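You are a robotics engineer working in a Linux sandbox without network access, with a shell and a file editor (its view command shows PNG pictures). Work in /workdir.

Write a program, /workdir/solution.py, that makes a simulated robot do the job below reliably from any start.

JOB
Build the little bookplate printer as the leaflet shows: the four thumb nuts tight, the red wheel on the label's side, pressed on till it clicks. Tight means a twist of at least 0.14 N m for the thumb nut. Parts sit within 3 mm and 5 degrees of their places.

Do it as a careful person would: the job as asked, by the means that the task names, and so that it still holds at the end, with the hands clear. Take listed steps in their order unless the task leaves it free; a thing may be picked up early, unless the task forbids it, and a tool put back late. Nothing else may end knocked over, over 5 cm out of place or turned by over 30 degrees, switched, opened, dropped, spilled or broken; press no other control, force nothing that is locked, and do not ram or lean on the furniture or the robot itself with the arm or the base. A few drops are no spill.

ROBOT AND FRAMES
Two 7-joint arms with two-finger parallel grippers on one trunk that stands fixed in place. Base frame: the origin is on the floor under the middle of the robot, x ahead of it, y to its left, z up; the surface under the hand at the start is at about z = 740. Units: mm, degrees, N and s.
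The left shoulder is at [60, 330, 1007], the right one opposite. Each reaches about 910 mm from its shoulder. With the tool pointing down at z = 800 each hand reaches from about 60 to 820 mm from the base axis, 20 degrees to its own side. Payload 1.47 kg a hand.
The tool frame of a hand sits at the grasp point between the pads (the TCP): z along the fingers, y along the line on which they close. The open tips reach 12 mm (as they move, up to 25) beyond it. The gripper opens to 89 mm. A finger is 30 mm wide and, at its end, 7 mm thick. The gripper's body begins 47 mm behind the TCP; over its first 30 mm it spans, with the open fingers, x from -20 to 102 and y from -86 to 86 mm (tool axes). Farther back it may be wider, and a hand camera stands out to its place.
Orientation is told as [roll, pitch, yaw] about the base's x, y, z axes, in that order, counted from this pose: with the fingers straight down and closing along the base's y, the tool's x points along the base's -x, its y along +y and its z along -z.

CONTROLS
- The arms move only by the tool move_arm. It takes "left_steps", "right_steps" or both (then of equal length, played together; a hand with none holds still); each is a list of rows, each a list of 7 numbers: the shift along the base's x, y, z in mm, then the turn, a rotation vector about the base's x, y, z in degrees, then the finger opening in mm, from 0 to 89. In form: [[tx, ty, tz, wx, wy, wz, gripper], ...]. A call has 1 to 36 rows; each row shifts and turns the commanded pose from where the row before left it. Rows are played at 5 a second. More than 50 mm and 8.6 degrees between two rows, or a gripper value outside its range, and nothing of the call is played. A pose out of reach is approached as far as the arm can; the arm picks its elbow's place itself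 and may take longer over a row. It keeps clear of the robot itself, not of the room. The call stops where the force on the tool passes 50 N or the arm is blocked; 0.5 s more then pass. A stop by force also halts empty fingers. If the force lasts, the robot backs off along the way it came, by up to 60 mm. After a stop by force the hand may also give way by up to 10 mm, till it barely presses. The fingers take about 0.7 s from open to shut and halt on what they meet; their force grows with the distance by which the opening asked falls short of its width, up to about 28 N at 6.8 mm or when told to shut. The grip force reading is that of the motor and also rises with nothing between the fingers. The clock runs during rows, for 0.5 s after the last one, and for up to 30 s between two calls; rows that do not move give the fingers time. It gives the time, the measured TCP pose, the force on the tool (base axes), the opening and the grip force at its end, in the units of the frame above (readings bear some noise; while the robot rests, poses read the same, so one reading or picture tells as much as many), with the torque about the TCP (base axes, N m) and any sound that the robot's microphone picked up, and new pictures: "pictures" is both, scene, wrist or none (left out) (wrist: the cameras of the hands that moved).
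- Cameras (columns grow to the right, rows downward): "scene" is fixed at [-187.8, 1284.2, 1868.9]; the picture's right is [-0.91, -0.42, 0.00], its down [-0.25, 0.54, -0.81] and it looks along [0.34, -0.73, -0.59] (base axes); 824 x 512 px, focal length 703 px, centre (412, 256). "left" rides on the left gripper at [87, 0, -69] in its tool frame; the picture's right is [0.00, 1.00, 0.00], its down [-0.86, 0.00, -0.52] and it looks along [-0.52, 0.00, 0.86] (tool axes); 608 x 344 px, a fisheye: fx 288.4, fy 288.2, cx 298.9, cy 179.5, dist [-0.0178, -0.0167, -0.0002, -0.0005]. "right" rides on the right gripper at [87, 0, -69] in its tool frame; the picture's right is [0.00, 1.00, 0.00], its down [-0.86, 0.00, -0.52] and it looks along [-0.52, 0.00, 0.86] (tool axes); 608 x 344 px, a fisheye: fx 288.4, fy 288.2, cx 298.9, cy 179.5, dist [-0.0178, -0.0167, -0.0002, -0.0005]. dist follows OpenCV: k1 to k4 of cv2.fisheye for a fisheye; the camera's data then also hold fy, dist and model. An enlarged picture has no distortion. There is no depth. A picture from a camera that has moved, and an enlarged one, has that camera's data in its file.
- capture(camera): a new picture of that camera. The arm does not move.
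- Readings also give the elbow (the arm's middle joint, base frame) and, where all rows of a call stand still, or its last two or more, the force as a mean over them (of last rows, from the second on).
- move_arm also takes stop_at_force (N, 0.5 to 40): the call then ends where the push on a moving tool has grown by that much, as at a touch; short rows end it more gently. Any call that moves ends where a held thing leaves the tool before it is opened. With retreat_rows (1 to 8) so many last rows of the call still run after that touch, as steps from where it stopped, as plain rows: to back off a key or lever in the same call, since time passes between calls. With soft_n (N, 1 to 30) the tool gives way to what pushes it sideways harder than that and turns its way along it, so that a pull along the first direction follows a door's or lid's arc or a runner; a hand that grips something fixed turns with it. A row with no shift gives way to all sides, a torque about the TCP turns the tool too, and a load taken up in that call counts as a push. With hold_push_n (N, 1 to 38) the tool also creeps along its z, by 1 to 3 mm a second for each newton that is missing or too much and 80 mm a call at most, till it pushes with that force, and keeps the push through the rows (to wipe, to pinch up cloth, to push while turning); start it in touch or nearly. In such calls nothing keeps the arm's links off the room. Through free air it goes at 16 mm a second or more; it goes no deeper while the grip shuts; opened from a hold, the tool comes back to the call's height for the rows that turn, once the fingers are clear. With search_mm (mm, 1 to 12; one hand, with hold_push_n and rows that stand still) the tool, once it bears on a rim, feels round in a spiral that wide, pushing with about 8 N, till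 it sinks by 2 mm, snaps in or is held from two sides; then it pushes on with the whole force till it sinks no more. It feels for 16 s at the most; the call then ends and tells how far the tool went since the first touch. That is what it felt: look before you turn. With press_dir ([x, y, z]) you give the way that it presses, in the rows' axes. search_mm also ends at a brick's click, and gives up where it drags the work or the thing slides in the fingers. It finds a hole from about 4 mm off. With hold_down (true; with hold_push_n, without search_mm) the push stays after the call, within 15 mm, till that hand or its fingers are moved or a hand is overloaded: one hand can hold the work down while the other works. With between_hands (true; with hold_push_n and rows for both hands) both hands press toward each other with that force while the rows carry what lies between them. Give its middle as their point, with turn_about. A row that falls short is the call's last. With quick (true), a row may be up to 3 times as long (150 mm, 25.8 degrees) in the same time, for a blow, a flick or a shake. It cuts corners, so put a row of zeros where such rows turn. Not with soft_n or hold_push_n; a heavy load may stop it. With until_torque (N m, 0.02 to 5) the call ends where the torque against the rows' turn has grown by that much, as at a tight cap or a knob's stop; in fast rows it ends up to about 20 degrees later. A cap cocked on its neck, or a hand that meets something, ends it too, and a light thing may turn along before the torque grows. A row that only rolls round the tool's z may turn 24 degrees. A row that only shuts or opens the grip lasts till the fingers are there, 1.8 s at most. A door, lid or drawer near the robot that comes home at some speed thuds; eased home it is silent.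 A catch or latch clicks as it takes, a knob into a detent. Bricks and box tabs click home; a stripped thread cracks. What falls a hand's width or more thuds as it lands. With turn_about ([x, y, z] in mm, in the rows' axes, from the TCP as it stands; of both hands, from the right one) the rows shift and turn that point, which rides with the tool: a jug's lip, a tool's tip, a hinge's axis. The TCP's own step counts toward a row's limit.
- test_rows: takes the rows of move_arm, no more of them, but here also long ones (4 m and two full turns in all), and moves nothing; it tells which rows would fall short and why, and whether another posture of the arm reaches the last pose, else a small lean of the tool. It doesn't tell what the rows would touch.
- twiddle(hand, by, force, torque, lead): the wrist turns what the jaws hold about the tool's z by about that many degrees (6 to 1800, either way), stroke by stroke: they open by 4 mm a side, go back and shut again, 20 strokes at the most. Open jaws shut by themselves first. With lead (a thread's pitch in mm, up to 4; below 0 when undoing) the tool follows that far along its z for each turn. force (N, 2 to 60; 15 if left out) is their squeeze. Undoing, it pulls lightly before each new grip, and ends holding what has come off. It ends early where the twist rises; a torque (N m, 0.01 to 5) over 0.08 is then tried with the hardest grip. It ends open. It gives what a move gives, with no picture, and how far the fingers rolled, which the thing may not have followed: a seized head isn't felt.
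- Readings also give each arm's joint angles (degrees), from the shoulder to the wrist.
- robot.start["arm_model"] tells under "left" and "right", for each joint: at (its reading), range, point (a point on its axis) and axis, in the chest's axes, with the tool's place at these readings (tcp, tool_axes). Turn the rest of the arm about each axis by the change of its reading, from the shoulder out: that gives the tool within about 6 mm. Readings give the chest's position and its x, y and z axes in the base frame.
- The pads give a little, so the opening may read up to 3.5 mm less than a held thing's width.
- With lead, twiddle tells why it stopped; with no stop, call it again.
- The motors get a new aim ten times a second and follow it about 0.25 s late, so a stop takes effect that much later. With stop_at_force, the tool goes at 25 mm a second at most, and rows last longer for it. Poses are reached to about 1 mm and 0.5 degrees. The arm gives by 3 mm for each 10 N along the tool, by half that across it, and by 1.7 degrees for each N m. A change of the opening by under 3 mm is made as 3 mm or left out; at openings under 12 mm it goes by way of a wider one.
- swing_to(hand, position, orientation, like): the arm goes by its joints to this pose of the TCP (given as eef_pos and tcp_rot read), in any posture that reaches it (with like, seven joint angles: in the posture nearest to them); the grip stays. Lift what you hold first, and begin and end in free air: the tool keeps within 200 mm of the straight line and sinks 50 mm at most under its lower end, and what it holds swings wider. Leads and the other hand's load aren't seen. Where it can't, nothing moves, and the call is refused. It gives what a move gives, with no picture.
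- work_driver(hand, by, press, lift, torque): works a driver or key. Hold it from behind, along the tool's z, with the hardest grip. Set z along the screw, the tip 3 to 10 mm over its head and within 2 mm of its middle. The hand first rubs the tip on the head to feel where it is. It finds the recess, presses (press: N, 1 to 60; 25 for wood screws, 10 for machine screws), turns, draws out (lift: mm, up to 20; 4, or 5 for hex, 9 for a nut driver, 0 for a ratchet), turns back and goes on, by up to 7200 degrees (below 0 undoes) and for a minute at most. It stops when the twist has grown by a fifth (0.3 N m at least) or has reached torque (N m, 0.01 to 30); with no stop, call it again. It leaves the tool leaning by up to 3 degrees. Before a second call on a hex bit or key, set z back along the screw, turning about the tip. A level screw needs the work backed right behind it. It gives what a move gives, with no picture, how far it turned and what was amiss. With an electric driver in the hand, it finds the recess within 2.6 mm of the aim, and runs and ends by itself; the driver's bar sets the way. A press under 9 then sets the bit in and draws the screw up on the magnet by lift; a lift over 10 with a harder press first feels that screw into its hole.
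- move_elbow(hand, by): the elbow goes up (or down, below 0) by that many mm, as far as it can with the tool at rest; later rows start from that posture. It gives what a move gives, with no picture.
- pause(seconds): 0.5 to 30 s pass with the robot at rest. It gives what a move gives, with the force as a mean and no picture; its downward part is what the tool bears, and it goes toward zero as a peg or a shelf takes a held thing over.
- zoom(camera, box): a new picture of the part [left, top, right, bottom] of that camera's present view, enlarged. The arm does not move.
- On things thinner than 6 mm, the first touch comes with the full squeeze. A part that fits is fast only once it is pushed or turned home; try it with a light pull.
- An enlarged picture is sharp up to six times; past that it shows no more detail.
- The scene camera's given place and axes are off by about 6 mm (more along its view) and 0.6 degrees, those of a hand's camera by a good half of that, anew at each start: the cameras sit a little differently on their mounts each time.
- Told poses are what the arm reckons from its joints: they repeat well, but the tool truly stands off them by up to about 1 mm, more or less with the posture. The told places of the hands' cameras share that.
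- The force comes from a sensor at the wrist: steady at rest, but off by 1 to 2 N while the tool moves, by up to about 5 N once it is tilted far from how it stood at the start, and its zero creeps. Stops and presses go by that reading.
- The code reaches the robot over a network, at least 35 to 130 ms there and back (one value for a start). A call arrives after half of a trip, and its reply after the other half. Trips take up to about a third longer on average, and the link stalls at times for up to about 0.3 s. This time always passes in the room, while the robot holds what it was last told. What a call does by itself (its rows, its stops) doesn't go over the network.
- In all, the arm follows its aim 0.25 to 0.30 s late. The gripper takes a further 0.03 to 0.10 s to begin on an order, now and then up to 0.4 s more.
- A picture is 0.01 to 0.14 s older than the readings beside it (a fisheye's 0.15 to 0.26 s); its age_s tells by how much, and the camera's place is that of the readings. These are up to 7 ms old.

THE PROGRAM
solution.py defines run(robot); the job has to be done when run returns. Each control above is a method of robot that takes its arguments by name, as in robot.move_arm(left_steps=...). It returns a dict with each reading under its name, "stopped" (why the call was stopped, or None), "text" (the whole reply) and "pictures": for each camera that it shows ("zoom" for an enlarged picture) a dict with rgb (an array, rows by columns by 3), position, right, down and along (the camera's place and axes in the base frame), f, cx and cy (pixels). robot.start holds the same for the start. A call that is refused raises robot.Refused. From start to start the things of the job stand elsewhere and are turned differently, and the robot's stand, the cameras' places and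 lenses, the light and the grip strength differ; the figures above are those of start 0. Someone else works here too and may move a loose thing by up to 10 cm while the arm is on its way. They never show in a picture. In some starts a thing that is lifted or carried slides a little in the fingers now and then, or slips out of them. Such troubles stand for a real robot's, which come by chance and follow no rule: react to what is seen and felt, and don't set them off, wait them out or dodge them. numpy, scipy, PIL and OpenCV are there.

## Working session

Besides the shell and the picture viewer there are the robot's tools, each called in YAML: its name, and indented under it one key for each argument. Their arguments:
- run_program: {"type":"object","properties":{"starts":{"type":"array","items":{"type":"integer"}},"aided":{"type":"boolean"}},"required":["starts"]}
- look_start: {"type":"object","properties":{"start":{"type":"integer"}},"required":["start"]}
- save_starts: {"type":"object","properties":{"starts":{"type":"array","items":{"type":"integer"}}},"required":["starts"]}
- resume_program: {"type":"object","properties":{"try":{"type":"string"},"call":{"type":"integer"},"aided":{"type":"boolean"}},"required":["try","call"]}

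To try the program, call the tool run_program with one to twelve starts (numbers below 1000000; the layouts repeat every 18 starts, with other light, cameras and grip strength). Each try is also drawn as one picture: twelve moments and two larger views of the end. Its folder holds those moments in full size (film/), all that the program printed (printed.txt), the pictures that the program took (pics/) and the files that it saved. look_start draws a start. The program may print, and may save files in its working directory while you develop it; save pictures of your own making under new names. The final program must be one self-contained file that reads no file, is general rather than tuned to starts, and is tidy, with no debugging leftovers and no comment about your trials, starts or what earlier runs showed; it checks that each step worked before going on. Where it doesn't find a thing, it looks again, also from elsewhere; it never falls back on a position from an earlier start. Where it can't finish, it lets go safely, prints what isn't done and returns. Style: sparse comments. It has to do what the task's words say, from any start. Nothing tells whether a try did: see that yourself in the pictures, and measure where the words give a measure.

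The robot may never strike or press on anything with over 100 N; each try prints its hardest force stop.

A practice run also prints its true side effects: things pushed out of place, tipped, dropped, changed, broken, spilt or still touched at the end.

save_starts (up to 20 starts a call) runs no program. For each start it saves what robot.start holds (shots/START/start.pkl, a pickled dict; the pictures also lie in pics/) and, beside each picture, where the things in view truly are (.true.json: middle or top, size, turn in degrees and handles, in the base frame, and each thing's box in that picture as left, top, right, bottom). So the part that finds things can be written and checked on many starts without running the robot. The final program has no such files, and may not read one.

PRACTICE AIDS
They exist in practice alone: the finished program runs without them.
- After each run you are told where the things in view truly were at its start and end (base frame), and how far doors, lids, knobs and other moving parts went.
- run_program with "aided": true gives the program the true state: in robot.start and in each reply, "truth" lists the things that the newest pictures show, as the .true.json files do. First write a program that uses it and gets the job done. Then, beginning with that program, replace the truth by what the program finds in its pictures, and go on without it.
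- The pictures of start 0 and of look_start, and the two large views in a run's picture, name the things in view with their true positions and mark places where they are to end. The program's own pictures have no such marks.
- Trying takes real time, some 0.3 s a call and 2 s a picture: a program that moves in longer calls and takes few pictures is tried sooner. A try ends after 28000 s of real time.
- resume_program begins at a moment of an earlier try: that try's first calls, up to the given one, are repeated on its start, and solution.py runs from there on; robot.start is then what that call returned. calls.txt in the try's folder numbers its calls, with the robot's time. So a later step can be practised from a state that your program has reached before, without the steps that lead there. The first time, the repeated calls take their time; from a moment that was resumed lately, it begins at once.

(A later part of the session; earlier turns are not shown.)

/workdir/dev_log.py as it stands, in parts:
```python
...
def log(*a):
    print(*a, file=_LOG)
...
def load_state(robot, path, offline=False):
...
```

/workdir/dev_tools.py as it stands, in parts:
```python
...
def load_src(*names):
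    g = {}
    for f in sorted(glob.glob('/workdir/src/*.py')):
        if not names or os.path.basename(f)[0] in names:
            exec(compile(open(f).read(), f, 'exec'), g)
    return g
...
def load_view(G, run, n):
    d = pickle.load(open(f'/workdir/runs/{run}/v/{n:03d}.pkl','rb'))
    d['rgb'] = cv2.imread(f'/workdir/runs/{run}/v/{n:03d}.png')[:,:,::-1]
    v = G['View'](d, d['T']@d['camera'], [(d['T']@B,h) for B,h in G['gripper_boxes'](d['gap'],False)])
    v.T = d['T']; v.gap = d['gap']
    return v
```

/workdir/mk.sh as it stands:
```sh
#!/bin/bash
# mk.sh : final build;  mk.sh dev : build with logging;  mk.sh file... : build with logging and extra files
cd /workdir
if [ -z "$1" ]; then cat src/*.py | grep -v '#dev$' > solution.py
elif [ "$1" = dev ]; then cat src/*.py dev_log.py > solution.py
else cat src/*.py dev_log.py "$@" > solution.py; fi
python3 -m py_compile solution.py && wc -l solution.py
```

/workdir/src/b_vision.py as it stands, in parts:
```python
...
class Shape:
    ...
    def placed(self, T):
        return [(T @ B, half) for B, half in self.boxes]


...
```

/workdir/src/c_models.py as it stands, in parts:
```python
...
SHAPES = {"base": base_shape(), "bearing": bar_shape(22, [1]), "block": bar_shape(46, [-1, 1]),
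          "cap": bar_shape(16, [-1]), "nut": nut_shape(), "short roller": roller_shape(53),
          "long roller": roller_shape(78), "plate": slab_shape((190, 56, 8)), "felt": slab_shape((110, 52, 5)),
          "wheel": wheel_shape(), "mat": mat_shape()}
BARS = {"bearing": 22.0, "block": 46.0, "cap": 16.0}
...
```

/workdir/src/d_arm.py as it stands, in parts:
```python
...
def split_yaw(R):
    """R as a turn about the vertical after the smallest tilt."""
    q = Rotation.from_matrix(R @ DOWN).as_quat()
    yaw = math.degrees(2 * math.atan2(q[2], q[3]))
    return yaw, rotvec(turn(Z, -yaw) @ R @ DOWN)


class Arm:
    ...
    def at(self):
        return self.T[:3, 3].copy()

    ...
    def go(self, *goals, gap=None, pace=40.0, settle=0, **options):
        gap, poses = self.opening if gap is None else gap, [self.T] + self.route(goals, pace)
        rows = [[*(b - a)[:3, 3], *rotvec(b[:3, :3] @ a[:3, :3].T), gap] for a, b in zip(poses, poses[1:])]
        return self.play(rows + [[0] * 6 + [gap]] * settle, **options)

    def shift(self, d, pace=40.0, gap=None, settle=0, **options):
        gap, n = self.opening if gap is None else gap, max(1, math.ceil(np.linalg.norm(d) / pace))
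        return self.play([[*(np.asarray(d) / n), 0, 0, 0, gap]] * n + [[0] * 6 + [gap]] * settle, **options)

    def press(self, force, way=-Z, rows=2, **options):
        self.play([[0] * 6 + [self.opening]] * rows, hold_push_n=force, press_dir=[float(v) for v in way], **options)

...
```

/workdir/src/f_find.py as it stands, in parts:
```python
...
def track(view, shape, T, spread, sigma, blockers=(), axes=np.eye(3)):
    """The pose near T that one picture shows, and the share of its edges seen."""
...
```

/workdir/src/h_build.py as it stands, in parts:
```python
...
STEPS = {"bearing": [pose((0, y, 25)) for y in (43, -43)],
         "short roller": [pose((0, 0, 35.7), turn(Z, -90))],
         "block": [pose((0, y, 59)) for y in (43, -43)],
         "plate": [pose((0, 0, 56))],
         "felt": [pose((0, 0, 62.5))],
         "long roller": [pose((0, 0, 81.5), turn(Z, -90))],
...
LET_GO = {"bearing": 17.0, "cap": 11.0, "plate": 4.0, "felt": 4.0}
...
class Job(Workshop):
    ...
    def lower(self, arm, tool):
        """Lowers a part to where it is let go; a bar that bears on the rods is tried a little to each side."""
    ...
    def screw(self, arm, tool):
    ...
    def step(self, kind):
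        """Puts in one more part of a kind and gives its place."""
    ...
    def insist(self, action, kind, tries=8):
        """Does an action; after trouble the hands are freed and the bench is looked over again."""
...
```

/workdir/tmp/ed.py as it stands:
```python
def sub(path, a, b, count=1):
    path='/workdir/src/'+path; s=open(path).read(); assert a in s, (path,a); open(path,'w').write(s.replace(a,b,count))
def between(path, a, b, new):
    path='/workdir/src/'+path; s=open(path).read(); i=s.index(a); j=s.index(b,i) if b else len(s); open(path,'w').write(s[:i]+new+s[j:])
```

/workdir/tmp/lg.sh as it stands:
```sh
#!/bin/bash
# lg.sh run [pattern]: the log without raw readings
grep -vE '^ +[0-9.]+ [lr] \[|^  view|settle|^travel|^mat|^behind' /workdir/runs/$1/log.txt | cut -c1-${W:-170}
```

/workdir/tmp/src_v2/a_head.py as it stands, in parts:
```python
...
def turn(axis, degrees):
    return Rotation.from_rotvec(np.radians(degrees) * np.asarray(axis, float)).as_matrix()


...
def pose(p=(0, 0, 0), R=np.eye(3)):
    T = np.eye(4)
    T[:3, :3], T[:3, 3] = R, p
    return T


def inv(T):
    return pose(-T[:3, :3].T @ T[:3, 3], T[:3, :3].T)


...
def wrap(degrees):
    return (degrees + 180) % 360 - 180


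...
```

```bash
cd /workdir && W=200 tmp/lg.sh 022_start15 | sed -n '60,86p;110,138p;160,234p' | grep -v confirm
```

```text
in hand bearing [ 1.02  0.07 -0.29] [-0.43 -0.77 -0.1 ] 0.98
lower bearing 0 -0.5
base [643.56 -72.35 748.86] [  0.07   0.16 -89.25] 0.83
check bearing [-0.23  0.64 -0.  ] [ 0.    0.   -0.09] 0.88
STATE bearing2 clock 313.8
===== short roller
plan short roller ('2.4', array([ 699.75, -299.49,  767.  ]), 'right', array([ 0. ,  0. , 15.7]), array([ 0.,  0., -1.]), (46, 46), 181)
look short roller [ 698.97 -300.58  765.  ] [-0.78 -1.09 -2.  ] [ 0.   -0.   -0.21] 0.83 True
base [644.27 -74.09 748.47] [  0.04  -0.09 -89.27] 0.81
in hand short roller [ 0.72 -0.06 -2.16] [0.   1.18 0.01] 0.85
lower short roller 0 1.5
base [644.47 -73.77 748.51] [  0.06  -0.12 -89.3 ] 0.90
check short roller [-1.19  1.5   0.  ] [-0.    0.   -0.03] 0.90
STATE short_roller1 clock 345.6
===== block
plan block ('13.3', array([711.28, 236.06, 772.  ]), 'left', array([20.52,  0.  , 34.34]), array([-0.26,  0.  , -0.97]), (30, 30), 91)
look block [711.21 233.2  772.  ] [-0.07 -2.86  0.  ] [ 0.   -0.   -0.31] 0.95 True
base [643.56 -72.45 748.98] [  0.11   0.04 -89.22] 0.78
in hand block [ 1.3   0.   -0.55] [-0.04 -0.29  0.04] 0.96
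lower block 0 62.7
lower block 1 63.2
lower block 2 63.2
lower block 3 63.3
lower block 4 63.2
lower block 5 63.1
base [643.36 -72.06 748.9 ] [  0.09   0.04 -89.26] 0.81
in hand block [ 0.15  0.   -0.15] [-0.05  0.32  0.04] 0.95
find block False [541.9  126.69 772.  ] [-0. -0.  1.] merit 1.81 filled 0.71 share 0.89 True 1116
plan block ('3.5', array([541.9 , 126.69, 772.  ]), 'right', array([ 0. ,  0. , 35.2]), array([ 0.,  0., -1.]), (30, 30), -89)
look block [542.18 124.54 772.  ] [ 0.28 -2.15  0.  ] [ 0.    0.   -0.03] 1.00 True
base [643.87 -72.42 749.05] [  0.03   0.06 -89.11] 0.82
in hand block [ 0.12  0.1  -0.26] [-0.03  0.35 -0.18] 0.97
lower block 0 62.6
lower block 1 62.8
lower block 2 1.0
base [643.73 -72.7  749.08] [  0.03   0.1  -89.2 ] 0.76
check block [ 0.4  -0.15  0.01] [ 0.    0.   -0.16] 0.96
STATE block1 clock 520.5
===== block
plan block ('3.3', array([669.76, 127.31, 772.  ]), 'left', array([ 0. ,  0. , 35.2]), array([ 0.,  0., -1.]), (30, 30), 91)
look block [669.81 126.01 772.  ] [ 0.05 -1.3   0.  ] [-0.    0.   -0.11] 0.99 True
base [643.57 -71.46 748.94] [  0.06   0.13 -89.25] 0.80
in hand block [ 1.47  0.09 -0.76] [-0.22 -0.56 -0.09] 0.94
lower block 0 77.4
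lower block 1 63.2
lower block 2 63.3
lower block 3 63.3
lower block 4 63.2
lower block 5 63.2
base [643.77 -71.54 749.04] [  0.02   0.09 -89.56] 0.84
in hand block [-0.05  0.07 -0.13] [-0.28 -0.6   0.07] 0.94
find block False [621.49 206.95 772.  ] [-0.  0.  1.] merit 1.57 filled 0.65 share 0.96 True 813
plan block ('3.3', array([621.49, 206.95, 772.  ]), 'left', array([ 0. ,  0. , 35.2]), array([ 0.,  0., -1.]), (30, 30), 91)
look block [621.66 205.95 772.  ] [ 0.18 -1.    0.  ] [-0.   -0.   -0.14] 0.98 True
base [643.57 -70.84 748.97] [  0.06   0.12 -89.26] 0.83
in hand block [ 1.59  0.01 -0.81] [ 0.12 -0.38 -0.14] 0.94
lower block 0 1.8
base [643.61 -70.96 748.87] [  0.09   0.12 -89.3 ] 0.69
check block [ 0.2  -0.34 -0.  ] [ 0.    0.   -0.12] 0.94
STATE block2 clock 686.9
===== plate
plan plate ('8.2', array([ 544.82, -319.43,  761.  ]), 'right', array([-59.  ,   0.  ,  18.93]), array([ 0.,  0., -1.]), (70, 70), -89)
look plate [ 544.84 -319.53  761.  ] [ 0.02 -0.1   0.  ] [-0.    0.   -0.01] 0.90 True
base [643.87 -72.5  748.93] [ -0.01  -0.01 -89.15] 0.85
in hand plate [0.7  0.23 5.73] [-0.18  4.27 -0.03] 0.92
lower plate 0 -0.7
base [643.78 -71.96 748.68] [ -0.03   0.   -89.23] 0.67
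check plate [-0.61  0.33 -0.02] [-0.01  0.   -0.01] 1.00
STATE plate1 clock 721.1
===== felt
plan felt ('12.1', array([537.83, -59.36, 759.5 ]), 'right', array([59.  ,  0.  , 20.88]), array([ 0.,  0., -1.]), (66, 66), -89)
look felt [537.99 -59.64 759.5 ] [ 0.16 -0.28  0.  ] [-0.    0.    0.01] 1.00 True
base [643.48 -71.93 748.82] [ -0.03  -0.01 -89.2 ] 0.81
in hand felt [-1.07 -0.29 -0.35] [0.49 0.55 0.37] 0.85
lower felt 0 -0.6
base [643.8  -72.26 748.85] [ -0.05   0.01 -89.23] 0.89
check felt [-1.21  0.01 -0.01] [-0.01  0.   -0.01] 0.88
STATE felt1 clock 742.5
===== long roller
plan long roller ('2.5', array([ 699.79, -224.63,  767.  ]), 'right', array([ 0. ,  0. , 15.7]), array([ 0.,  0., -1.]), (46, 46), 181)
look long roller [ 699.41 -225.02  767.  ] [-0.38 -0.39  0.  ] [-0.    0.    0.45] 0.77 True
base [644.37 -72.26 748.89] [  0.04  -0.08 -89.26] 0.72
in hand long roller [ 0.25  0.01 -0.15] [-0.    0.74 -0.09] 0.82
lower long roller 0 1.8
base [644.55 -72.49 748.93] [  0.05  -0.07 -89.29] 0.79
check long roller [-0.95 -0.82  0.01] [ 0.   -0.   -0.19] 0.78
STATE long_roller1 clock 765.7
===== cap
plan cap ('13.3', array([528.73, 260.54, 757.  ]), 'right', array([ 7.17,  0.  , 23.76]), array([-0.26,  0.  , -0.97]), (30, 30), -89)
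look cap [529.18 258.06 757.  ] [ 0.44 -2.48  0.  ] [-0.   -0.   -0.13] 0.96 True
base [643.83 -72.34 749.02] [  0.02  -0.02 -89.2 ] 0.85
in hand cap [-0.07 -0.03 -1.24] [ 0.09  0.94 -0.02] 0.96
lower cap 0 0.4
base [643.82 -72.35 748.92] [  0.01   0.02 -89.18] 0.80
check cap [-0.55  0.31 -0.  ] [ 0.    0.   -0.35] 0.82
STATE cap1 clock 790.2
===== cap
plan cap ('5.9', array([627.47, 347.15, 757.  ]), 'left', array([ 0. ,  0. , 22.2]), array([ 0.,  0., -1.]), (30, 30), 91)
swing right [-119.9   70.9  135.2  126.4  -45.   110.2  -66.9]
look cap [627.52 344.23 757.  ] [ 0.05 -2.92  0.  ] [ 0.   -0.   -0.02] 0.95 True
TROUBLE the cap slipped out of the fingers
find cap False [627.5  346.74 757.  ] [ 0. -0.  1.] merit 1.78 filled 0.61 share 0.98 True 2500
plan cap ('6.0', array([627.5 , 346.74, 757.  ]), 'left', array([ 0. ,  0. , 22.2]), array([ 0.,  0., -1.]), (30, 30), 91)
look cap [627.71 343.41 757.  ] [ 0.21 -3.34  0.  ] [ 0.   -0.   -0.05] 0.95 True
base [643.65 -70.99 748.86] [ -0.     0.08 -89.35] 0.84
in hand cap [ 1.68  0.04 -0.89] [-0.09 -0.52  0.15] 0.92
lower cap 0 5.4
lower cap 1 5.7
lower cap 2 5.5
lower cap 3 5.5
lower cap 4 5.3
lower cap 5 5.5
base [643.77 -70.87 748.87] [  0.01   0.07 -89.44] 0.85
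in hand cap [ 0.17 -0.02 -0.22] [ 0.15 -0.51 -0.1 ] 0.91
```

```bash
cd /workdir && grep -n -E " 34[56]\.[0-9]" runs/022_start15/calls.txt | cut -c1-160 | head; head -3 runs/022_start15/calls.txt | cut -c1-200; ls *.py tmp/*.py | head -80; W=200 tmp/lg.sh 022_start12 | grep -n -B12 -A12 "does not go in" | grep -v confirm | cut -c1-170;  W=200 tmp/lg.sh 022_start12 | grep -E "^(check|in hand) (plate|felt)|^lower (plate|felt)"
```

```text
194:194 345.6 s move_arm
195:195 345.8 s zoom
196:196 346.4 s zoom
1 1.4 s move_arm
2 2.9 s move_arm
3 4.0 s pause
dev_common.py
dev_log.py
dev_tools.py
solution.py
tmp/aided.py
tmp/c3.py
tmp/c4.py
tmp/cache_find.py
tmp/cal1.py
tmp/cal2.py
tmp/col.py
tmp/e.py
tmp/e1.py
tmp/e2.py
tmp/ed.py
tmp/env.py
tmp/exp1.py
tmp/exp2.py
tmp/exp3.py
tmp/exp4.py
tmp/exp5.py
tmp/exp6.py
tmp/exp7.py
tmp/exp8.py
tmp/geo.py
tmp/grid.py
tmp/lay.py
tmp/lay2.py
tmp/mock.py
tmp/mont.py
tmp/post.py
tmp/post2.py
tmp/t1.py
tmp/t2.py
tmp/t3.py
tmp/t4.py
tmp/t5.py
tmp/t6.py
tmp/t7.py
tmp/t_find.py
tmp/t_mat.py
tmp/t_ortho.py
tmp/t_tint.py
153-lower cap 2 6.1
154-lower cap 3 6.0
155-lower cap 4 6.0
156-lower cap 5 6.1
157-base [645.85  55.13 748.85] [ -0.01   0.07 -90.73] 0.86
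158-in hand cap [ 0.1  -0.03 -0.07] [-0.03  0.42  0.04] 0.89
159-lower cap 0 5.9
160-lower cap 1 6.1
161-lower cap 2 6.1
162-lower cap 3 5.9
163-lower cap 4 6.0
164-lower cap 5 5.8
165:TROUBLE the cap does not go in
172-find cap False [539.67 240.71 757.  ] [0. 0. 1.] merit 1.78 filled 0.61 share 0.94 True 2500
173-plan cap ('5.4', array([539.67, 240.71, 757.  ]), 'left', array([ 0. ,  0. , 22.2]), array([ 0.,  0., -1.]), (30, 30), 89)
174-look cap [539.64 240.19 757.  ] [-0.03 -0.52  0.  ] [-0.   -0.    0.17] 0.93 True
175-base [645.85  55.24 748.84] [ -0.     0.07 -90.86] 0.83
176-in hand cap [ 0.76 -0.01 -1.13] [ 0.01  0.19 -0.04] 0.93
177-lower cap 0 5.9
in hand plate [-0.09 -0.06 -0.41] [ 0.1   0.22 -0.3 ] 0.96
lower plate 0 1.1
check plate [-1.66  0.1  -0.02] [ 0.   -0.   -0.55] 1.00
in hand felt [ 1.18 -0.28 -0.86] [ 0.16  0.08 -0.47] 0.99
lower felt 0 0.2
check felt [ 1.16 -0.12 -0.  ] [-0.   0.  -0.5] 0.92
```

```bash
cd /workdir && cat > tmp/e.py <<'E'
import sys; sys.path.insert(0,'/workdir/tmp')
from ed import *
between('h_build.py','    def lower(self','    def screw(','''    def lower(self, arm, tool):
        """Lowers a part to where it is let go; a bar that bears on the rods feels its way onto them."""
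        kind = arm.held.kind
        goal = tool(LET_GO.get(kind, -1.0))
        left = lambda: arm.at[2] - goal[2, 3]
        arm.go(goal, pace=5, stop_at_force=7)
        for _ in range(2):
            log("lower", kind, "%.1f" % left())  #dev
            if kind in BARS and left() > 3.5:
                arm.press(5, search_mm=3)
                log("searched", kind, "%.1f" % left(), (arm.T - goal)[:3, 3])  #dev
                arm.shift(-left() * Z, pace=5, stop_at_force=7)
        return left() < 3.5

''')
E
python3 tmp/e.py; cat > tmp/x1.py <<'E'

def run(robot):
    job = load_state(robot, "/workdir/runs/022_start15/state_short_roller1.pkl")
    for kind in ("block", "block", "plate", "felt", "long roller", "cap", "cap"):
        log("=====", kind)
        job.built.append((kind, job.insist(lambda: job.step(kind), kind, 2)))
E
./mk.sh tmp/x1.py
```

```text
1800 solution.py
```

resume_program:
  try: "022_start15"
  call: 196

```text
start 15: the program ran to its end; ended at 561 s after 116 calls; force stops 0; side effects: none; picture: runs/023_start15/film.png
truly, at the start (base frame, mm): printer base middle [685.0, -60.0, 805.0], turned -90.0 degrees; lower bearing middle [735.0, 125.0, 760.0], turned -90.0 degrees; lower bearing middle [621.0, 178.0, 760.0], turned -63.0 degrees; side block middle [712.0, 234.0, 772.0], turned -137.0 degrees; side block middle [670.0, 125.0, 772.0], turned -90.0 degrees; bearing cap middle [529.0, 258.0, 757.0], turned 86.0 degrees; bearing cap middle [628.0, 345.0, 757.0], turned -104.0 degrees; short roller middle [700.0, -300.0, 767.0], turned -90.0 degrees; long roller middle [687.0, -225.0, 767.0], turned -90.0 degrees; bed plate middle [545.0, -320.0, 761.0], turned -90.0 degrees; felt pad middle [538.0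, -60.0, 759.0], turned -90.0 degrees; thumb nut middle [695.0, 344.0, 755.0], turned -19.0 degrees; thumb nut middle [525.0, 352.0, 755.0], turned -111.0 degrees; thumb nut middle [622.0, 104.0, 755.0], turned -3.0 degrees; thumb nut middle [577.0, 336.0, 755.0], turned 53.0 degrees; hand wheel middle [663.0, -399.0, 763.0], turned -44.0 degrees
truly, at the end (base frame, mm): printer base middle [644.0, -74.0, 805.0], turned -89.0 degrees; lower bearing middle [687.0, -73.0, 774.0], turned 90.0 degrees; lower bearing middle [601.0, -74.0, 774.0], turned -89.0 degrees; side block middle [687.0, -73.0, 808.0], turned 90.0 degrees; side block middle [601.0, -74.0, 808.0], turned -90.0 degrees; bearing cap middle [687.0, -73.0, 839.0], turned 90.0 degrees; bearing cap middle [601.0, -74.0, 839.0], turned 91.0 degrees; short roller middle [645.0, -73.0, 784.0], turned -89.0 degrees; long roller middle [632.0, -74.0, 830.0], turned -89.0 degrees; bed plate middle [644.0, -73.0, 805.0], turned 91.0 degrees; felt pad middle [643.0, -73.0, 811.0], turned -89.0 degrees; thumb nut middle [695.0, 344.0, 755.0], turned -19.0 degrees; thumb nut middle [525.0, 352.0, 755.0], turned -111.0 degrees; thumb nut middle [622.0, 104.0, 755.0], turned -3.0 degrees; thumb nut middle [577.0, 336.0, 755.0], turned 53.0 degrees; hand wheel middle [663.0, -399.0, 763.0], turned -45.0 degrees
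```

```bash
cd /workdir && W=200 tmp/lg.sh 023_start15; grep -B3 -A2 searched runs/023_start15/log.txt | cut -c1-420
```

```text
===== block
plan block ('13.3', array([711.28, 236.06, 772.  ]), 'left', array([20.52,  0.  , 34.34]), array([-0.26,  0.  , -0.97]), (30, 30), 91)
look block [711.48 233.35 772.  ] [ 0.2  -2.71  0.  ] [ 0.   -0.   -0.34] 1.00 True
base [643.52 -72.19 748.93] [  0.1    0.05 -89.26] 0.77
in hand block [ 0.86  0.01 -0.69] [ 0.01  0.31 -0.07] 0.91
lower block 77.2
searched block 63.3 [ 1.02 -0.82 63.35]
lower block 63.3
searched block 2.2 [ 0.62 -1.92  2.25]
base [643.54 -72.52 748.73] [  0.1    0.13 -89.24] 0.79
check block [0.34 0.55 0.  ] [ 0.   -0.   -0.45] 0.90
===== block
plan block ('3.3', array([669.81, 126.98, 772.  ]), 'left', array([ 0. ,  0. , 35.2]), array([ 0.,  0., -1.]), (30, 30), 91)
look block [669.87 125.31 772.  ] [ 0.06 -1.67  0.  ] [-0.    0.   -0.09] 0.98 True
base [643.86 -72.3  749.01] [  0.05   0.12 -89.41] 0.90
in hand block [ 0.92  0.13 -0.48] [-0.49 -0.77 -0.11] 0.96
lower block 1.7
lower block 1.7
base [643.47 -72.31 748.8 ] [  0.06   0.12 -89.24] 0.67
check block [0.38 0.12 0.  ] [ 0.    0.   -0.59] 0.95
===== plate
plan plate ('8.2', array([ 545.08, -319.89,  761.  ]), 'right', array([-59.  ,   0.  ,  18.93]), array([ 0.,  0., -1.]), (70, 70), -89)
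look plate [ 544.95 -320.86  761.  ] [-0.13 -0.97  0.  ] [0.  0.  0.1] 0.99 True
base [643.53 -73.74 748.86] [ -0.02  -0.01 -89.1 ] 0.85
in hand plate [-0.36  0.3   0.15] [-0.29  0.21 -0.07] 1.00
lower plate 0.3
lower plate 0.3
base [643.85 -73.54 748.9 ] [ -0.04   0.03 -89.18] 0.68
check plate [-0.57  0.19 -0.  ] [-0.01  0.    0.14] 0.99
===== felt
plan felt ('12.1', array([538.11, -60.15, 759.5 ]), 'right', array([59.  ,  0.  , 20.88]), array([ 0.,  0., -1.]), (66, 66), -89)
look felt [537.87 -60.37 759.5 ] [-0.24 -0.23  0.  ] [ 0.   0.  -0.1] 0.98 True
base [643.57 -73.64 748.85] [ -0.02  -0.01 -89.14] 0.79
in hand felt [-0.6  -0.28 -0.58] [ 0.04 -0.39  0.39] 0.86
lower felt 0.6
lower felt 0.6
base [643.67 -73.38 748.86] [ -0.03   0.03 -89.28] 0.89
check felt [-0.61 -0.13 -0.01] [-0.01  0.    0.47] 0.83
===== long roller
plan long roller ('2.7', array([ 700.24, -224.87,  767.  ]), 'right', array([ 0. ,  0. , 15.7]), array([ 0.,  0., -1.]), (46, 46), 181)
look long roller [ 699.38 -225.55  767.  ] [-0.87 -0.68  0.  ] [-0.    0.    0.18] 0.78 True
base [644.47 -73.65 748.88] [  0.02  -0.04 -89.52] 0.79
in hand long roller [ 0.5  -0.01 -0.14] [0.   0.55 0.17] 0.82
lower long roller 1.6
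lower long roller 1.6
base [644.43 -73.83 748.95] [  0.01  -0.05 -89.43] 0.77
check long roller [-0.28  0.06  0.01] [ 0.   -0.   -0.05] 0.83
===== cap
plan cap ('13.2', array([528.6 , 260.23, 757.  ]), 'right', array([ 7.17,  0.  , 23.76]), array([-0.26,  0.  , -0.97]), (30, 30), -89)
look cap [529.25 257.87 757.  ] [ 0.64 -2.36  0.  ] [-0.   -0.   -0.05] 0.96 True
base [643.74 -73.68 749.01] [  0.01  -0.04 -89.28] 0.90
in hand cap [ 0.3  -0.03 -1.06] [ 0.09  1.42 -0.01] 0.97
lower cap -1.3
lower cap -1.3
base [643.94 -73.59 749.  ] [  0.01   0.02 -89.23] 0.83
check cap [-0.53  0.2   0.01] [-0.    0.   -0.44] 0.77
===== cap
plan cap ('5.6', array([628.  , 345.31, 762.49]), 'left', array([ 0. ,  0. , 22.2]), array([ 0.,  0., -1.]), (30, 30), 91)
swing right [-133.3   59.7  135.8  128.5  -37.7   99.8  -77.1]
look cap [627.78 343.79 757.  ] [-0.22 -1.52 -5.49] [ 0.   -0.   -0.04] 0.97 True
base [643.68 -72.55 748.89] [ -0.     0.08 -89.28] 0.82
in hand cap [2.19 0.06 0.35] [-0.07  0.06 -0.01] 0.89
lower cap 6.1
searched cap -1.3 [ 0.61 -2.29 -1.25]
lower cap -0.7
base [643.66 -72.33 748.82] [  0.03   0.05 -89.26] 0.74
check cap [0.82 0.66 0.01] [-0.    0.    0.27] 0.85
    374.5 l [686.6 -50.5 918.7] yaw 90.6 [-0.2 14.8] F [-0.5  0.7  0.1] M [-0.08 -0.01  0.  ] gap 16.0 q [ 14  62  40  40 -23  76 -54] stopped in row 4 (left hand): the force on the tool changed by as much as was asked; the commanded pose now lies on the row's line, as far along as the tool got
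lower block 77.2
    378.7 l [687.3 -51.6 904.8] yaw 90.5 [-0.29 14.6 ] F [-0.3  0.1  0.2] M [-0.04 -0.03  0.01] gap 16.0 q [ 13  62  39  42 -23  74 -54] the left tool went since the first touch: [0.6, -1.1, -14.0] | stopped in row 2 (left hand): it sank and bears again, or is held from two sides; the commanded pose is now the measured one
searched block 63.3 [ 1.02 -0.82 63.35]
    380.0 l [687.4 -51.6 904.8] yaw 90.5 [-0.29 14.7 ] F [-0.1  0.3  0.2] M [-0.07 -0.03  0.02] gap 16.0 q [ 13  62  39  42 -23  74 -54] stopped in row 3 (left hand): the force on the tool changed by as much as was asked; the commanded pose now lies on the row's line, as far along as the tool got
lower block 63.3
    387.8 l [686.9 -52.7 843.7] yaw 90.3 [-0.2 14. ] F [-0.7  0.3  0.7] M [-0.12 -0.01  0.02] gap 16.0 q [ 12  65  38  48 -24  67 -53] the left tool went since the first touch: [-0.2, -1.1, -61.1] | stopped in row 2 (left hand): it sank and bears again, or is held from two sides; the commanded pose is now the measured one
searched block 2.2 [ 0.62 -1.92  2.25]
    388.6 l [686.9 -52.7 843.6] yaw 90.3 [-0.2 14.1] F [-2.2  1.5  2.8] M [-0.13  0.01  0.04] gap 16.0 q [ 12  65  38  48 -23  67 -53] 
    390.3 l [686.9 -52.6 843.5] yaw 90.3 [-0.2 14.2] F [-0.2  0.2  0.2] M [-0.01 -0.01  0.02] gap 29.6 q [ 12  65  38  49 -23  66 -53] 
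--
    551.2 l [600.5 -72.4 878.6] yaw 90.8 [ 0.2 -0. ] F [-0.6 -0.4  0.8] M [-0.07 -0.05  0.01] gap 16.0 q [ 10  58  52  61 -43  79 -34] stopped in row 6 (left hand): the force on the tool changed by as much as was asked; the commanded pose now lies on the row's line, as far along as the tool got
lower cap 6.1
    556.5 l [601.3 -73.6 871.2] yaw 90.7 [-0.3 -0.4] F [-0.5 -0.1  0.7] M [ 0.   -0.02 -0.01] gap 16.0 q [ 11  58  52  61 -43  78 -34] the left tool went since the first touch: [0.9, -1.3, -7.3] | stopped in row 2 (left hand): it sank and bears again, or is held from two sides; the commanded pose is now the measured one
searched cap -1.3 [ 0.61 -2.29 -1.25]
    557.4 l [601.3 -73.6 871.8] yaw 90.7 [-0.3 -0.4] F [-0.1  0.1 -0.2] M [-0.02  0.    0.  ] gap 16.0 q [ 11  58  52  61 -43  78 -34] 
lower cap -0.7
```

```bash
cd /workdir && ls runs/022_start12 runs/022_start12/film | head -60; grep -H -E "^(check|in hand|lower) (plate|felt)" runs/02[12]*/log.txt | cut -c6-120; n=$(grep -n "===== plate" runs/022_start12/log.txt | cut -d: -f1); sed -n "$n,$((n+32))p" runs/022_start12/log.txt | cut -c1-200
```

```text
runs/022_start12:
calls.txt
film
film.png
log.txt
pics
printed.txt
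solution.py
state_bearing1.pkl
state_bearing2.pkl
state_block1.pkl
state_block2.pkl
state_cap1.pkl
state_cap2.pkl
state_felt1.pkl
state_long_roller1.pkl
state_nut1.pkl
state_nut2.pkl
state_nut3.pkl
state_nut4.pkl
state_plate1.pkl
state_short_roller1.pkl
state_wheel1.pkl
v

runs/022_start12/film:
00_0s.png
01_37s.png
02_102s.png
03_146s.png
04_203s.png
05_283s.png
06_446s.png
07_617s.png
08_840s.png
09_1015s.png
10_1280s.png
11_1507s.png
021_start0/log.txt:in hand plate [-0.38 -0.33 -0.89] [-0.06  0.2  -0.28] 0.97
021_start0/log.txt:lower plate False 0.4
021_start0/log.txt:check plate [-0.26  0.27 -0.01] [ 0.    0.   -0.18] 0.99
021_start0/log.txt:in hand felt [-0.11 -0.03 -1.01] [-0.26  0.12  0.05] 0.86
021_start0/log.txt:lower felt False 0.4
021_start0/log.txt:check felt [ 0.19 -1.02 -0.01] [-0.    0.    0.33] 0.78
021_start1/log.txt:in hand plate [-0.12  0.08 -0.07] [-0.13  0.46  0.09] 0.99
021_start1/log.txt:lower plate False -0.9
021_start1/log.txt:check plate [-1.12  0.    0.02] [-0.01  0.    0.05] 0.99
021_start1/log.txt:in hand felt [-0.03 -0.28 -1.26] [0.21 0.14 0.36] 0.83
021_start1/log.txt:lower felt False 0.4
021_start1/log.txt:check felt [0.8  0.07 0.  ] [ 0.   -0.   -1.41] 0.58
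021_start16/log.txt:in hand plate [-0.56  0.09 -0.66] [-0.    0.57  0.14] 1.00
021_start16/log.txt:lower plate False -0.9
021_start16/log.txt:check plate [0.37 0.36 0.01] [-0.   -0.   -0.08] 1.00
021_start16/log.txt:in hand felt [-0.13  0.2  -1.01] [ 0.41  0.45 -0.25] 0.87
021_start16/log.txt:lower felt False 1.1
021_start16/log.txt:check felt [2.09 0.7  0.01] [0.   0.   0.22] 0.64
021_start6/log.txt:in hand plate [ 0.69  0.37 -0.41] [-0.3   0.03 -0.22] 0.99
021_start6/log.txt:lower plate False -0.3
021_start6/log.txt:check plate [ 1.3  -0.33 -0.02] [ 0.01 -0.   -0.02] 0.94
021_start6/log.txt:in hand felt [ 0.72 -0.25  0.63] [ 0.11  0.05 -0.17] 1.00
021_start6/log.txt:lower felt False 1.2
021_start6/log.txt:check felt [-1.49  0.4   0.02] [ 0.    0.   -0.19] 0.89
021_start9/log.txt:in hand plate [ 0.07 -0.06 -1.21] [ 0.09  0.47 -0.11] 0.96
021_start9/log.txt:lower plate False 0.4
021_start9/log.txt:check plate [-0.97  0.32 -0.  ] [ 0.   -0.    0.17] 1.00
021_start9/log.txt:in hand felt [-0.96  0.45  0.28] [ 0.04 -0.77 -0.37] 0.82
021_start9/log.txt:lower felt False -0.5
021_start9/log.txt:check felt [0.29 0.57 0.  ] [0.01 0.   0.17] 0.72
022_start0/log.txt:in hand plate [-0.39 -0.35 -0.93] [-0.06  0.46 -0.29] 0.99
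022_start0/log.txt:lower plate 0 -0.1
022_start0/log.txt:check plate [ 0.55 -0.17  0.  ] [ 0.    0.   -0.28] 1.00
022_start0/log.txt:in hand felt [-1.31  0.19  0.53] [ 0.2  -0.1  -0.24] 0.86
022_start0/log.txt:lower felt 0 1.0
022_start0/log.txt:check felt [-0.57 -1.12  0.01] [0.01 0.   0.41] 0.82
022_start12/log.txt:in hand plate [-0.09 -0.06 -0.41] [ 0.1   0.22 -0.3 ] 0.96
022_start12/log.txt:lower plate 0 1.1
022_start12/log.txt:check plate [-1.66  0.1  -0.02] [ 0.   -0.   -0.55] 1.00
022_start12/log.txt:in hand felt [ 1.18 -0.28 -0.86] [ 0.16  0.08 -0.47] 0.99
022_start12/log.txt:lower felt 0 0.2
022_start12/log.txt:check felt [ 1.16 -0.12 -0.  ] [-0.   0.  -0.5] 0.92
022_start13/log.txt:in hand plate [ 0.5   0.22 -1.1 ] [0.04 0.11 0.24] 0.93
022_start13/log.txt:lower plate 0 0.4
022_start13/log.txt:check plate [-0.5   0.04  0.01] [ 0.   -0.   -0.05] 0.98
022_start13/log.txt:in hand felt [0.61 0.45 0.36] [-0.23 -0.19  0.42] 1.00
022_start13/log.txt:lower felt 0 0.3
022_start13/log.txt:check felt [1.48 0.71 0.01] [ 0.   -0.    0.07] 0.97
022_start15/log.txt:in hand plate [0.7  0.23 5.73] [-0.18  4.27 -0.03] 0.92
022_start15/log.txt:lower plate 0 -0.7
022_start15/log.txt:check plate [-0.61  0.33 -0.02] [-0.01  0.   -0.01] 1.00
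022_start15/log.txt:in hand felt [-1.07 -0.29 -0.35] [0.49 0.55 0.37] 0.85
022_start15/log.txt:lower felt 0 -0.6
022_start15/log.txt:check felt [-1.21  0.01 -0.01] [-0.01  0.   -0.01] 0.88
022_start2/log.txt:in hand plate [ 0.67  0.2  -0.08] [-0.11 -0.43 -0.02] 0.99
022_start2/log.txt:lower plate 0 23.0
022_start2/log.txt:in hand plate [-0.22  0.01  0.02] [-0.06  0.02  0.  ] 0.99
022_start2/log.txt:lower plate 0 -0.4
022_start2/log.txt:check plate [-0.99  0.21  0.01] [-0.    0.    0.32] 0.89
022_start2/log.txt:in hand felt [ 0.7  -0.4  -0.64] [ 0.13  0.17 -0.77] 0.99
022_start2/log.txt:lower felt 0 -0.6
022_start2/log.txt:check felt [ 0.46  0.69 -0.01] [-0.   -0.    0.55] 0.92
022_start8/log.txt:in hand plate [-0.09 -0.35 -0.7 ] [ 0.16  0.31 -0.25] 0.92
022_start8/log.txt:lower plate 0 -0.4
022_start8/log.txt:check plate [-0.44 -0.03 -0.  ] [ 0. -0. -0.] 1.00
022_start8/log.txt:in hand felt [ 0.32 -0.52 -1.32] [0.15 0.41 0.58] 0.81
022_start8/log.txt:lower felt 0 -0.6
022_start8/log.txt:check felt [0.42 0.21 0.05] [-0.01 -0.    0.19] 0.88
===== plate
plan plate ('8.4', array([ 544.79, -220.39,  761.  ]), 'right', array([-59.  ,   0.  ,  18.93]), array([ 0.,  0., -1.]), (70, 70), 270)
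travel left [ 330.  480. 1060.] cost 0 top 1060
    461.6 l [ 329.2  479.3 1060.4] yaw 89.7 [0.1 0.3] F [ 0.  -0.3 -0.4] M [0.04 0.02 0.02] gap 29.5 q [   9  -39  -27  131  -16   85 -102] 
travel right [ 544.76 -279.39  849.93] cost 0 top 1059
    465.5 r [ 544.6 -278.8  850.1] yaw -90.0 [0. 0.] F [-0.1 -0.6 -0.1] M [ 0.08 -0.01  0.01] gap 70.6 q [  61   22  -58  122   25   49 -102] 
  view 59 right [ 544.6 -278.8  850.1] 70.6
   settle plate 1.14/1.00f
look plate [ 544.37 -219.9   761.  ] [-0.42  0.49  0.  ] [-0.   -0.    0.01] 1.00 True
    467.3 r [ 543.8 -278.5  803.9] yaw -89.9 [0. 0.] F [ 0.3 -0.4  0.1] M [0.06 0.05 0.01] gap 70.6 q [  55   27  -51  123   31   44 -106] 
    469.0 r [ 545.1 -279.3  779.6] yaw -90.0 [0. 0.] F [ 0.1 -0.7  0. ] M [0.1  0.02 0.01] gap 70.6 q [  54   31  -49  123   35   42 -109] 
    470.5 r [ 545.2 -279.3  779.7] yaw -89.9 [0. 0.] F [ 0.2 -0.6  0. ] M [ 0.15 -0.03  0.01] gap 56.2 q [  54   31  -49  123   35   42 -109] 
    472.3 r [ 545.1 -279.5  808.4] yaw -89.9 [-0.  -0.3] F [ 0.  -0.5 -2.3] M [-0.08  0.    0.01] gap 56.2 q [  56   27  -52  122   30   44 -106] 
travel right [645.68  -4.93 895.7 ] cost 3 top 898
    476.0 r [645.8  -4.6 895.2] yaw -90.0 [0.  0.2] F [ 0.6 -0.3 -2.4] M [-0.11  0.1   0.01] gap 56.2 q [ 51  52 -40  62  32  76 -75] 
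  view 60 right [645.8  -4.6 895.2] 56.2
base [646.42  53.74 749.24] [ -0.     0.   -90.16] 0.78
  view 61 right [645.8  -4.6 895.2] 56.2
in hand plate [-0.09 -0.06 -0.41] [ 0.1   0.22 -0.3 ] 0.96
    478.1 r [646.1  -6.2 890.9] yaw 269.3 [ 0.1 -0.1] F [ 0.2 -0.3 -1.9] M [-0.1   0.02  0.01] gap 56.2 q [ 51  52 -41  63  32  76 -75] 
    481.4 r [646.   -4.1 828.6] yaw 269.4 [-0.1  0.8] F [ 0.3 -0.6  1.6] M [ 0.42  0.09 -0.04] gap 56.2 q [ 52  55 -40  68  35  68 -77] 
lower plate 0 1.1
    482.7 r [645.9  -3.5 827.2] yaw 269.3 [-0.1 -0. ] F [ 0.  -0.1  0.3] M [0.01 0.01 0.01] gap 69.5 q [ 52  56 -40  67  35  69 -76] 
    484.8 r [645.9  -4.9 913.9] yaw 269.3 [-0.1 -0. ] F [ 0.2 -0.6  0.4] M [0.08 0.04 0.01] gap 69.5 q [ 51  52 -43  59  33  80 -74] 
  view 62 right [645.9  -4.9 913.9] 69.5
base [646.47  53.81 749.04] [ -0.     0.   -90.16] 0.60
  view 63 right [645.9  -4.9 913.9] 69.5
check plate [-1.66  0.1  -0.02] [ 0.   -0.   -0.55] 1.00
STATE plate1 clock 484.8
===== felt
plan felt ('9.9', array([537.35,  39.77, 759.5 ]), 'right', array([59.  ,  0.  , 17.27]), array([ 0.,  0., -1.]), (66, 66), 270)
travel right [537.95 -19.22 846.78] cost 0 top 914
    488.7 r [537.6 -19.  847.2] yaw -89.2 [ 0.1 -0.1] F [ 0.2 -0.4  0. ] M [0.06 0.03 0.  ] gap 65.5 q [ 72  36 -47 101  31  57 -77] 
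```

```bash
cd /workdir && cat > tmp/t8.py <<'E'
import sys,re,time; sys.path[:0]=['/workdir']
from dev_tools import *
G=load_src(); G['log']=print; globals().update(G)
np.set_printoptions(precision=2,suppress=True,linewidth=200)
for run in sys.argv[1:]:
    last=None; built=[]; kind=None; print('==',run)
    for l in open(f'runs/{run}/log.txt'):
        m=re.match(r'  view (\d+) (\w+)',l)
        if m: last=int(m[1]); hand=m[2]
        if l.startswith('====='): kind=l[6:].strip()
        if l.startswith('STATE'): built.append((kind,STEPS[kind][[k for k,_ in built].count(kind)]))
        if l.startswith('base [') and any(k=='plate' for k,_ in built):
            p,r=[np.array(x.split(),float) for x in re.findall(r'\[(.*?)\]',l)]
            base=pose([*p[:2],749],turn(Z,r[2])); v=load_view(G,run,last); out=''
            for k in ('plate','felt'):
                if not any(a==k for a,_ in built): continue
                bl=[b for a,P in built+[('base',np.eye(4))] if a!=k for b in SHAPES[a].placed(base@P)]
                T,s=track(v,SHAPES[k],base@STEPS[k][0],(3,3,0,0,0,1.5),(5,5,.1,.05,.05,4),bl)
                out+=f' {k} {(inv(base)@T)[:2,3]} {s:.2f}'
            print(kind.ljust(12),last,hand.ljust(5),'yaw %4.0f'%wrap(split_yaw(v.T[:3,:3])[0]-r[2]),p[:2],out)
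E
python3 tmp/t8.py 022_start12 022_start13 022_start0
```

```text
== 022_start12
felt         65 right yaw    0 [646.24  53.61]  plate [-0.93 15.22] 0.24
felt         67 right yaw   -1 [646.48  53.56]  plate [-1.86  0.11] 1.00
long roller  70 right yaw  -90 [646.77  53.01]  plate [-2.11 -0.13] 0.66 felt [ 1.47 -0.09] 0.74
long roller  72 right yaw  -90 [646.44  53.02]  plate [-3.32 -0.33] 0.65 felt [ 0.67 -0.02] 0.78
cap          75 left  yaw -180 [645.48  54.14]  plate [-2.17 -0.04] 0.91 felt [ 0.59 -0.07] 0.81
cap          77 left  yaw -180 [645.52  53.99]  plate [-2.23 -0.1 ] 0.92 felt [-0.08 -0.26] 0.77
cap          80 left  yaw -179 [645.83  54.38]  plate [-1.96  0.13] 0.94 felt [1.87 0.19] 0.82
cap          82 left  yaw  180 [645.83  55.08]  plate [-1.87  0.12] 0.79 felt [0.48 0.18] 0.84
cap          84 left  yaw  180 [645.85  55.13]  plate [-1.85  0.13] 0.79 felt [0.6 0.2] 0.90
cap          97 left  yaw  180 [645.85  55.24]  plate [-1.97  0.01] 0.93 felt [1.91 0.03] 0.77
cap          99 left  yaw  180 [645.94  55.26]  plate [-2.24  0.12] 0.79 felt [1.66 0.13] 0.81
cap          101 left  yaw  180 [645.72  55.52]  plate [-2.22  0.33] 0.97 felt [0.55 0.47] 0.81
nut          104 left  yaw -105 [644.81  54.96]  plate [-1.77  0.66] 0.78 felt [ 1.94 -0.24] 0.55
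nut          107 left  yaw -120 [645.9   55.41]  plate [-2.21 -0.07] 0.97 felt [ 1.69 -0.04] 0.99
nut          110 left  yaw -105 [644.75  55.39]  plate [-1.89  0.56] 0.79 felt [0.81 0.8 ] 0.76
nut          113 left  yaw -105 [645.89  55.16]  plate [-2.67 -0.18] 0.99 felt [0.74 0.05] 0.85
wheel        116 right yaw   97 [646.73  55.3 ]  plate [-1.08  1.34] 0.84 felt [1.12 0.74] 0.32
== 022_start13
felt         48 right yaw    0 [585.96  89.75]  plate [ 0.05 18.04] 0.25
felt         50 right yaw    0 [586.37  89.31]  plate [1.63 0.  ] 0.94
long roller  53 left  yaw  -90 [585.43  89.6 ]  plate [ 1.05 -0.46] 0.81 felt [0.66 0.09] 0.76
long roller  55 left  yaw  -90 [585.21  89.68]  plate [ 0.44 -0.34] 0.85 felt [0.62 0.15] 0.73
cap          58 left  yaw -180 [584.62  89.56]  plate [0.63 0.01] 0.88 felt [0.39 0.24] 0.98
cap          60 left  yaw  180 [585.08  90.05]  plate [-0.23 -0.24] 0.97 felt [ 0.69 -0.02] 0.78
cap          63 left  yaw -180 [585.08  90.28]  plate [1.12 1.01] 0.60 felt [0.96 0.91] 0.89
cap          65 left  yaw  180 [584.9   90.12]  plate [0.74 1.14] 0.60 felt [0.2  1.03] 0.92
cap          67 left  yaw -180 [585.07  90.07]  plate [0.69 0.22] 0.64 felt [0.82 0.78] 0.80
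nut          70 left  yaw -105 [584.35  89.71]  plate [1.09 0.43] 0.82 felt [ 1.09 -0.07] 0.65
nut          73 left  yaw -120 [585.04  90.38]  plate [ 0.93 -0.13] 0.85 felt [1.13 0.01] 0.91
nut          76 left  yaw -105 [584.18  89.92]  plate [1.07 0.38] 0.83 felt [0.35 1.26] 0.82
nut          93 left  yaw -105 [585.37  89.91]  plate [ 0.99 -0.3 ] 0.85 felt [ 0.86 -0.05] 0.97
wheel        98 right yaw  -83 [585.58  89.72]  plate [-0.19  0.07] 0.78 felt [0.55 0.94] 0.87
== 022_start0
felt         46 left  yaw  180 [534.89 -59.82]  plate [ 1.63 -0.1 ] 0.60
felt         48 left  yaw -180 [534.85 -59.96]  plate [ 0.56 -0.04] 0.87
long roller  51 right yaw  -90 [534.97 -60.03]  plate [ 1.11 -0.23] 0.88 felt [-0.12 -0.86] 0.79
long roller  53 right yaw  -90 [534.93 -59.89]  plate [ 1.09 -0.08] 0.90 felt [-0.26 -0.66] 0.79
cap          56 left  yaw  180 [534.94 -60.14]  plate [ 1.23 -0.29] 0.74 felt [-0.52 -1.13] 0.82
cap          58 left  yaw  180 [534.99 -60.24]  plate [ 1.27 -0.27] 0.80 felt [-0.35 -1.06] 0.75
cap          63 left  yaw  180 [534.84 -60.22]  plate [1.38 0.27] 0.97 felt [-0.27  0.02] 0.79
cap          65 left  yaw -180 [534.9 -59.9]  plate [2.04 0.18] 0.97 felt [ 0.26 -0.12] 0.77
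nut          68 left  yaw -120 [534.43 -60.5 ]  plate [1.71 0.34] 0.81 felt [ 0.19 -0.88] 0.69
nut          71 left  yaw -135 [535.2  -59.79]  plate [ 1.72 -0.18] 0.99 felt [-0.12 -0.72] 0.82
nut          85 left  yaw -120 [534.56 -59.27]  plate [2.15 0.43] 0.89 felt [ 1.14 -0.4 ] 0.90
nut          91 left  yaw -120 [535.55 -59.58]  plate [ 1.81 -0.29] 0.77 felt [-0.15  0.54] 0.70
wheel        114 right yaw  -84 [534.42 -60.01]  plate [ 0.8  -0.51] 0.88 felt [-0.5  -1.18] 0.98
```

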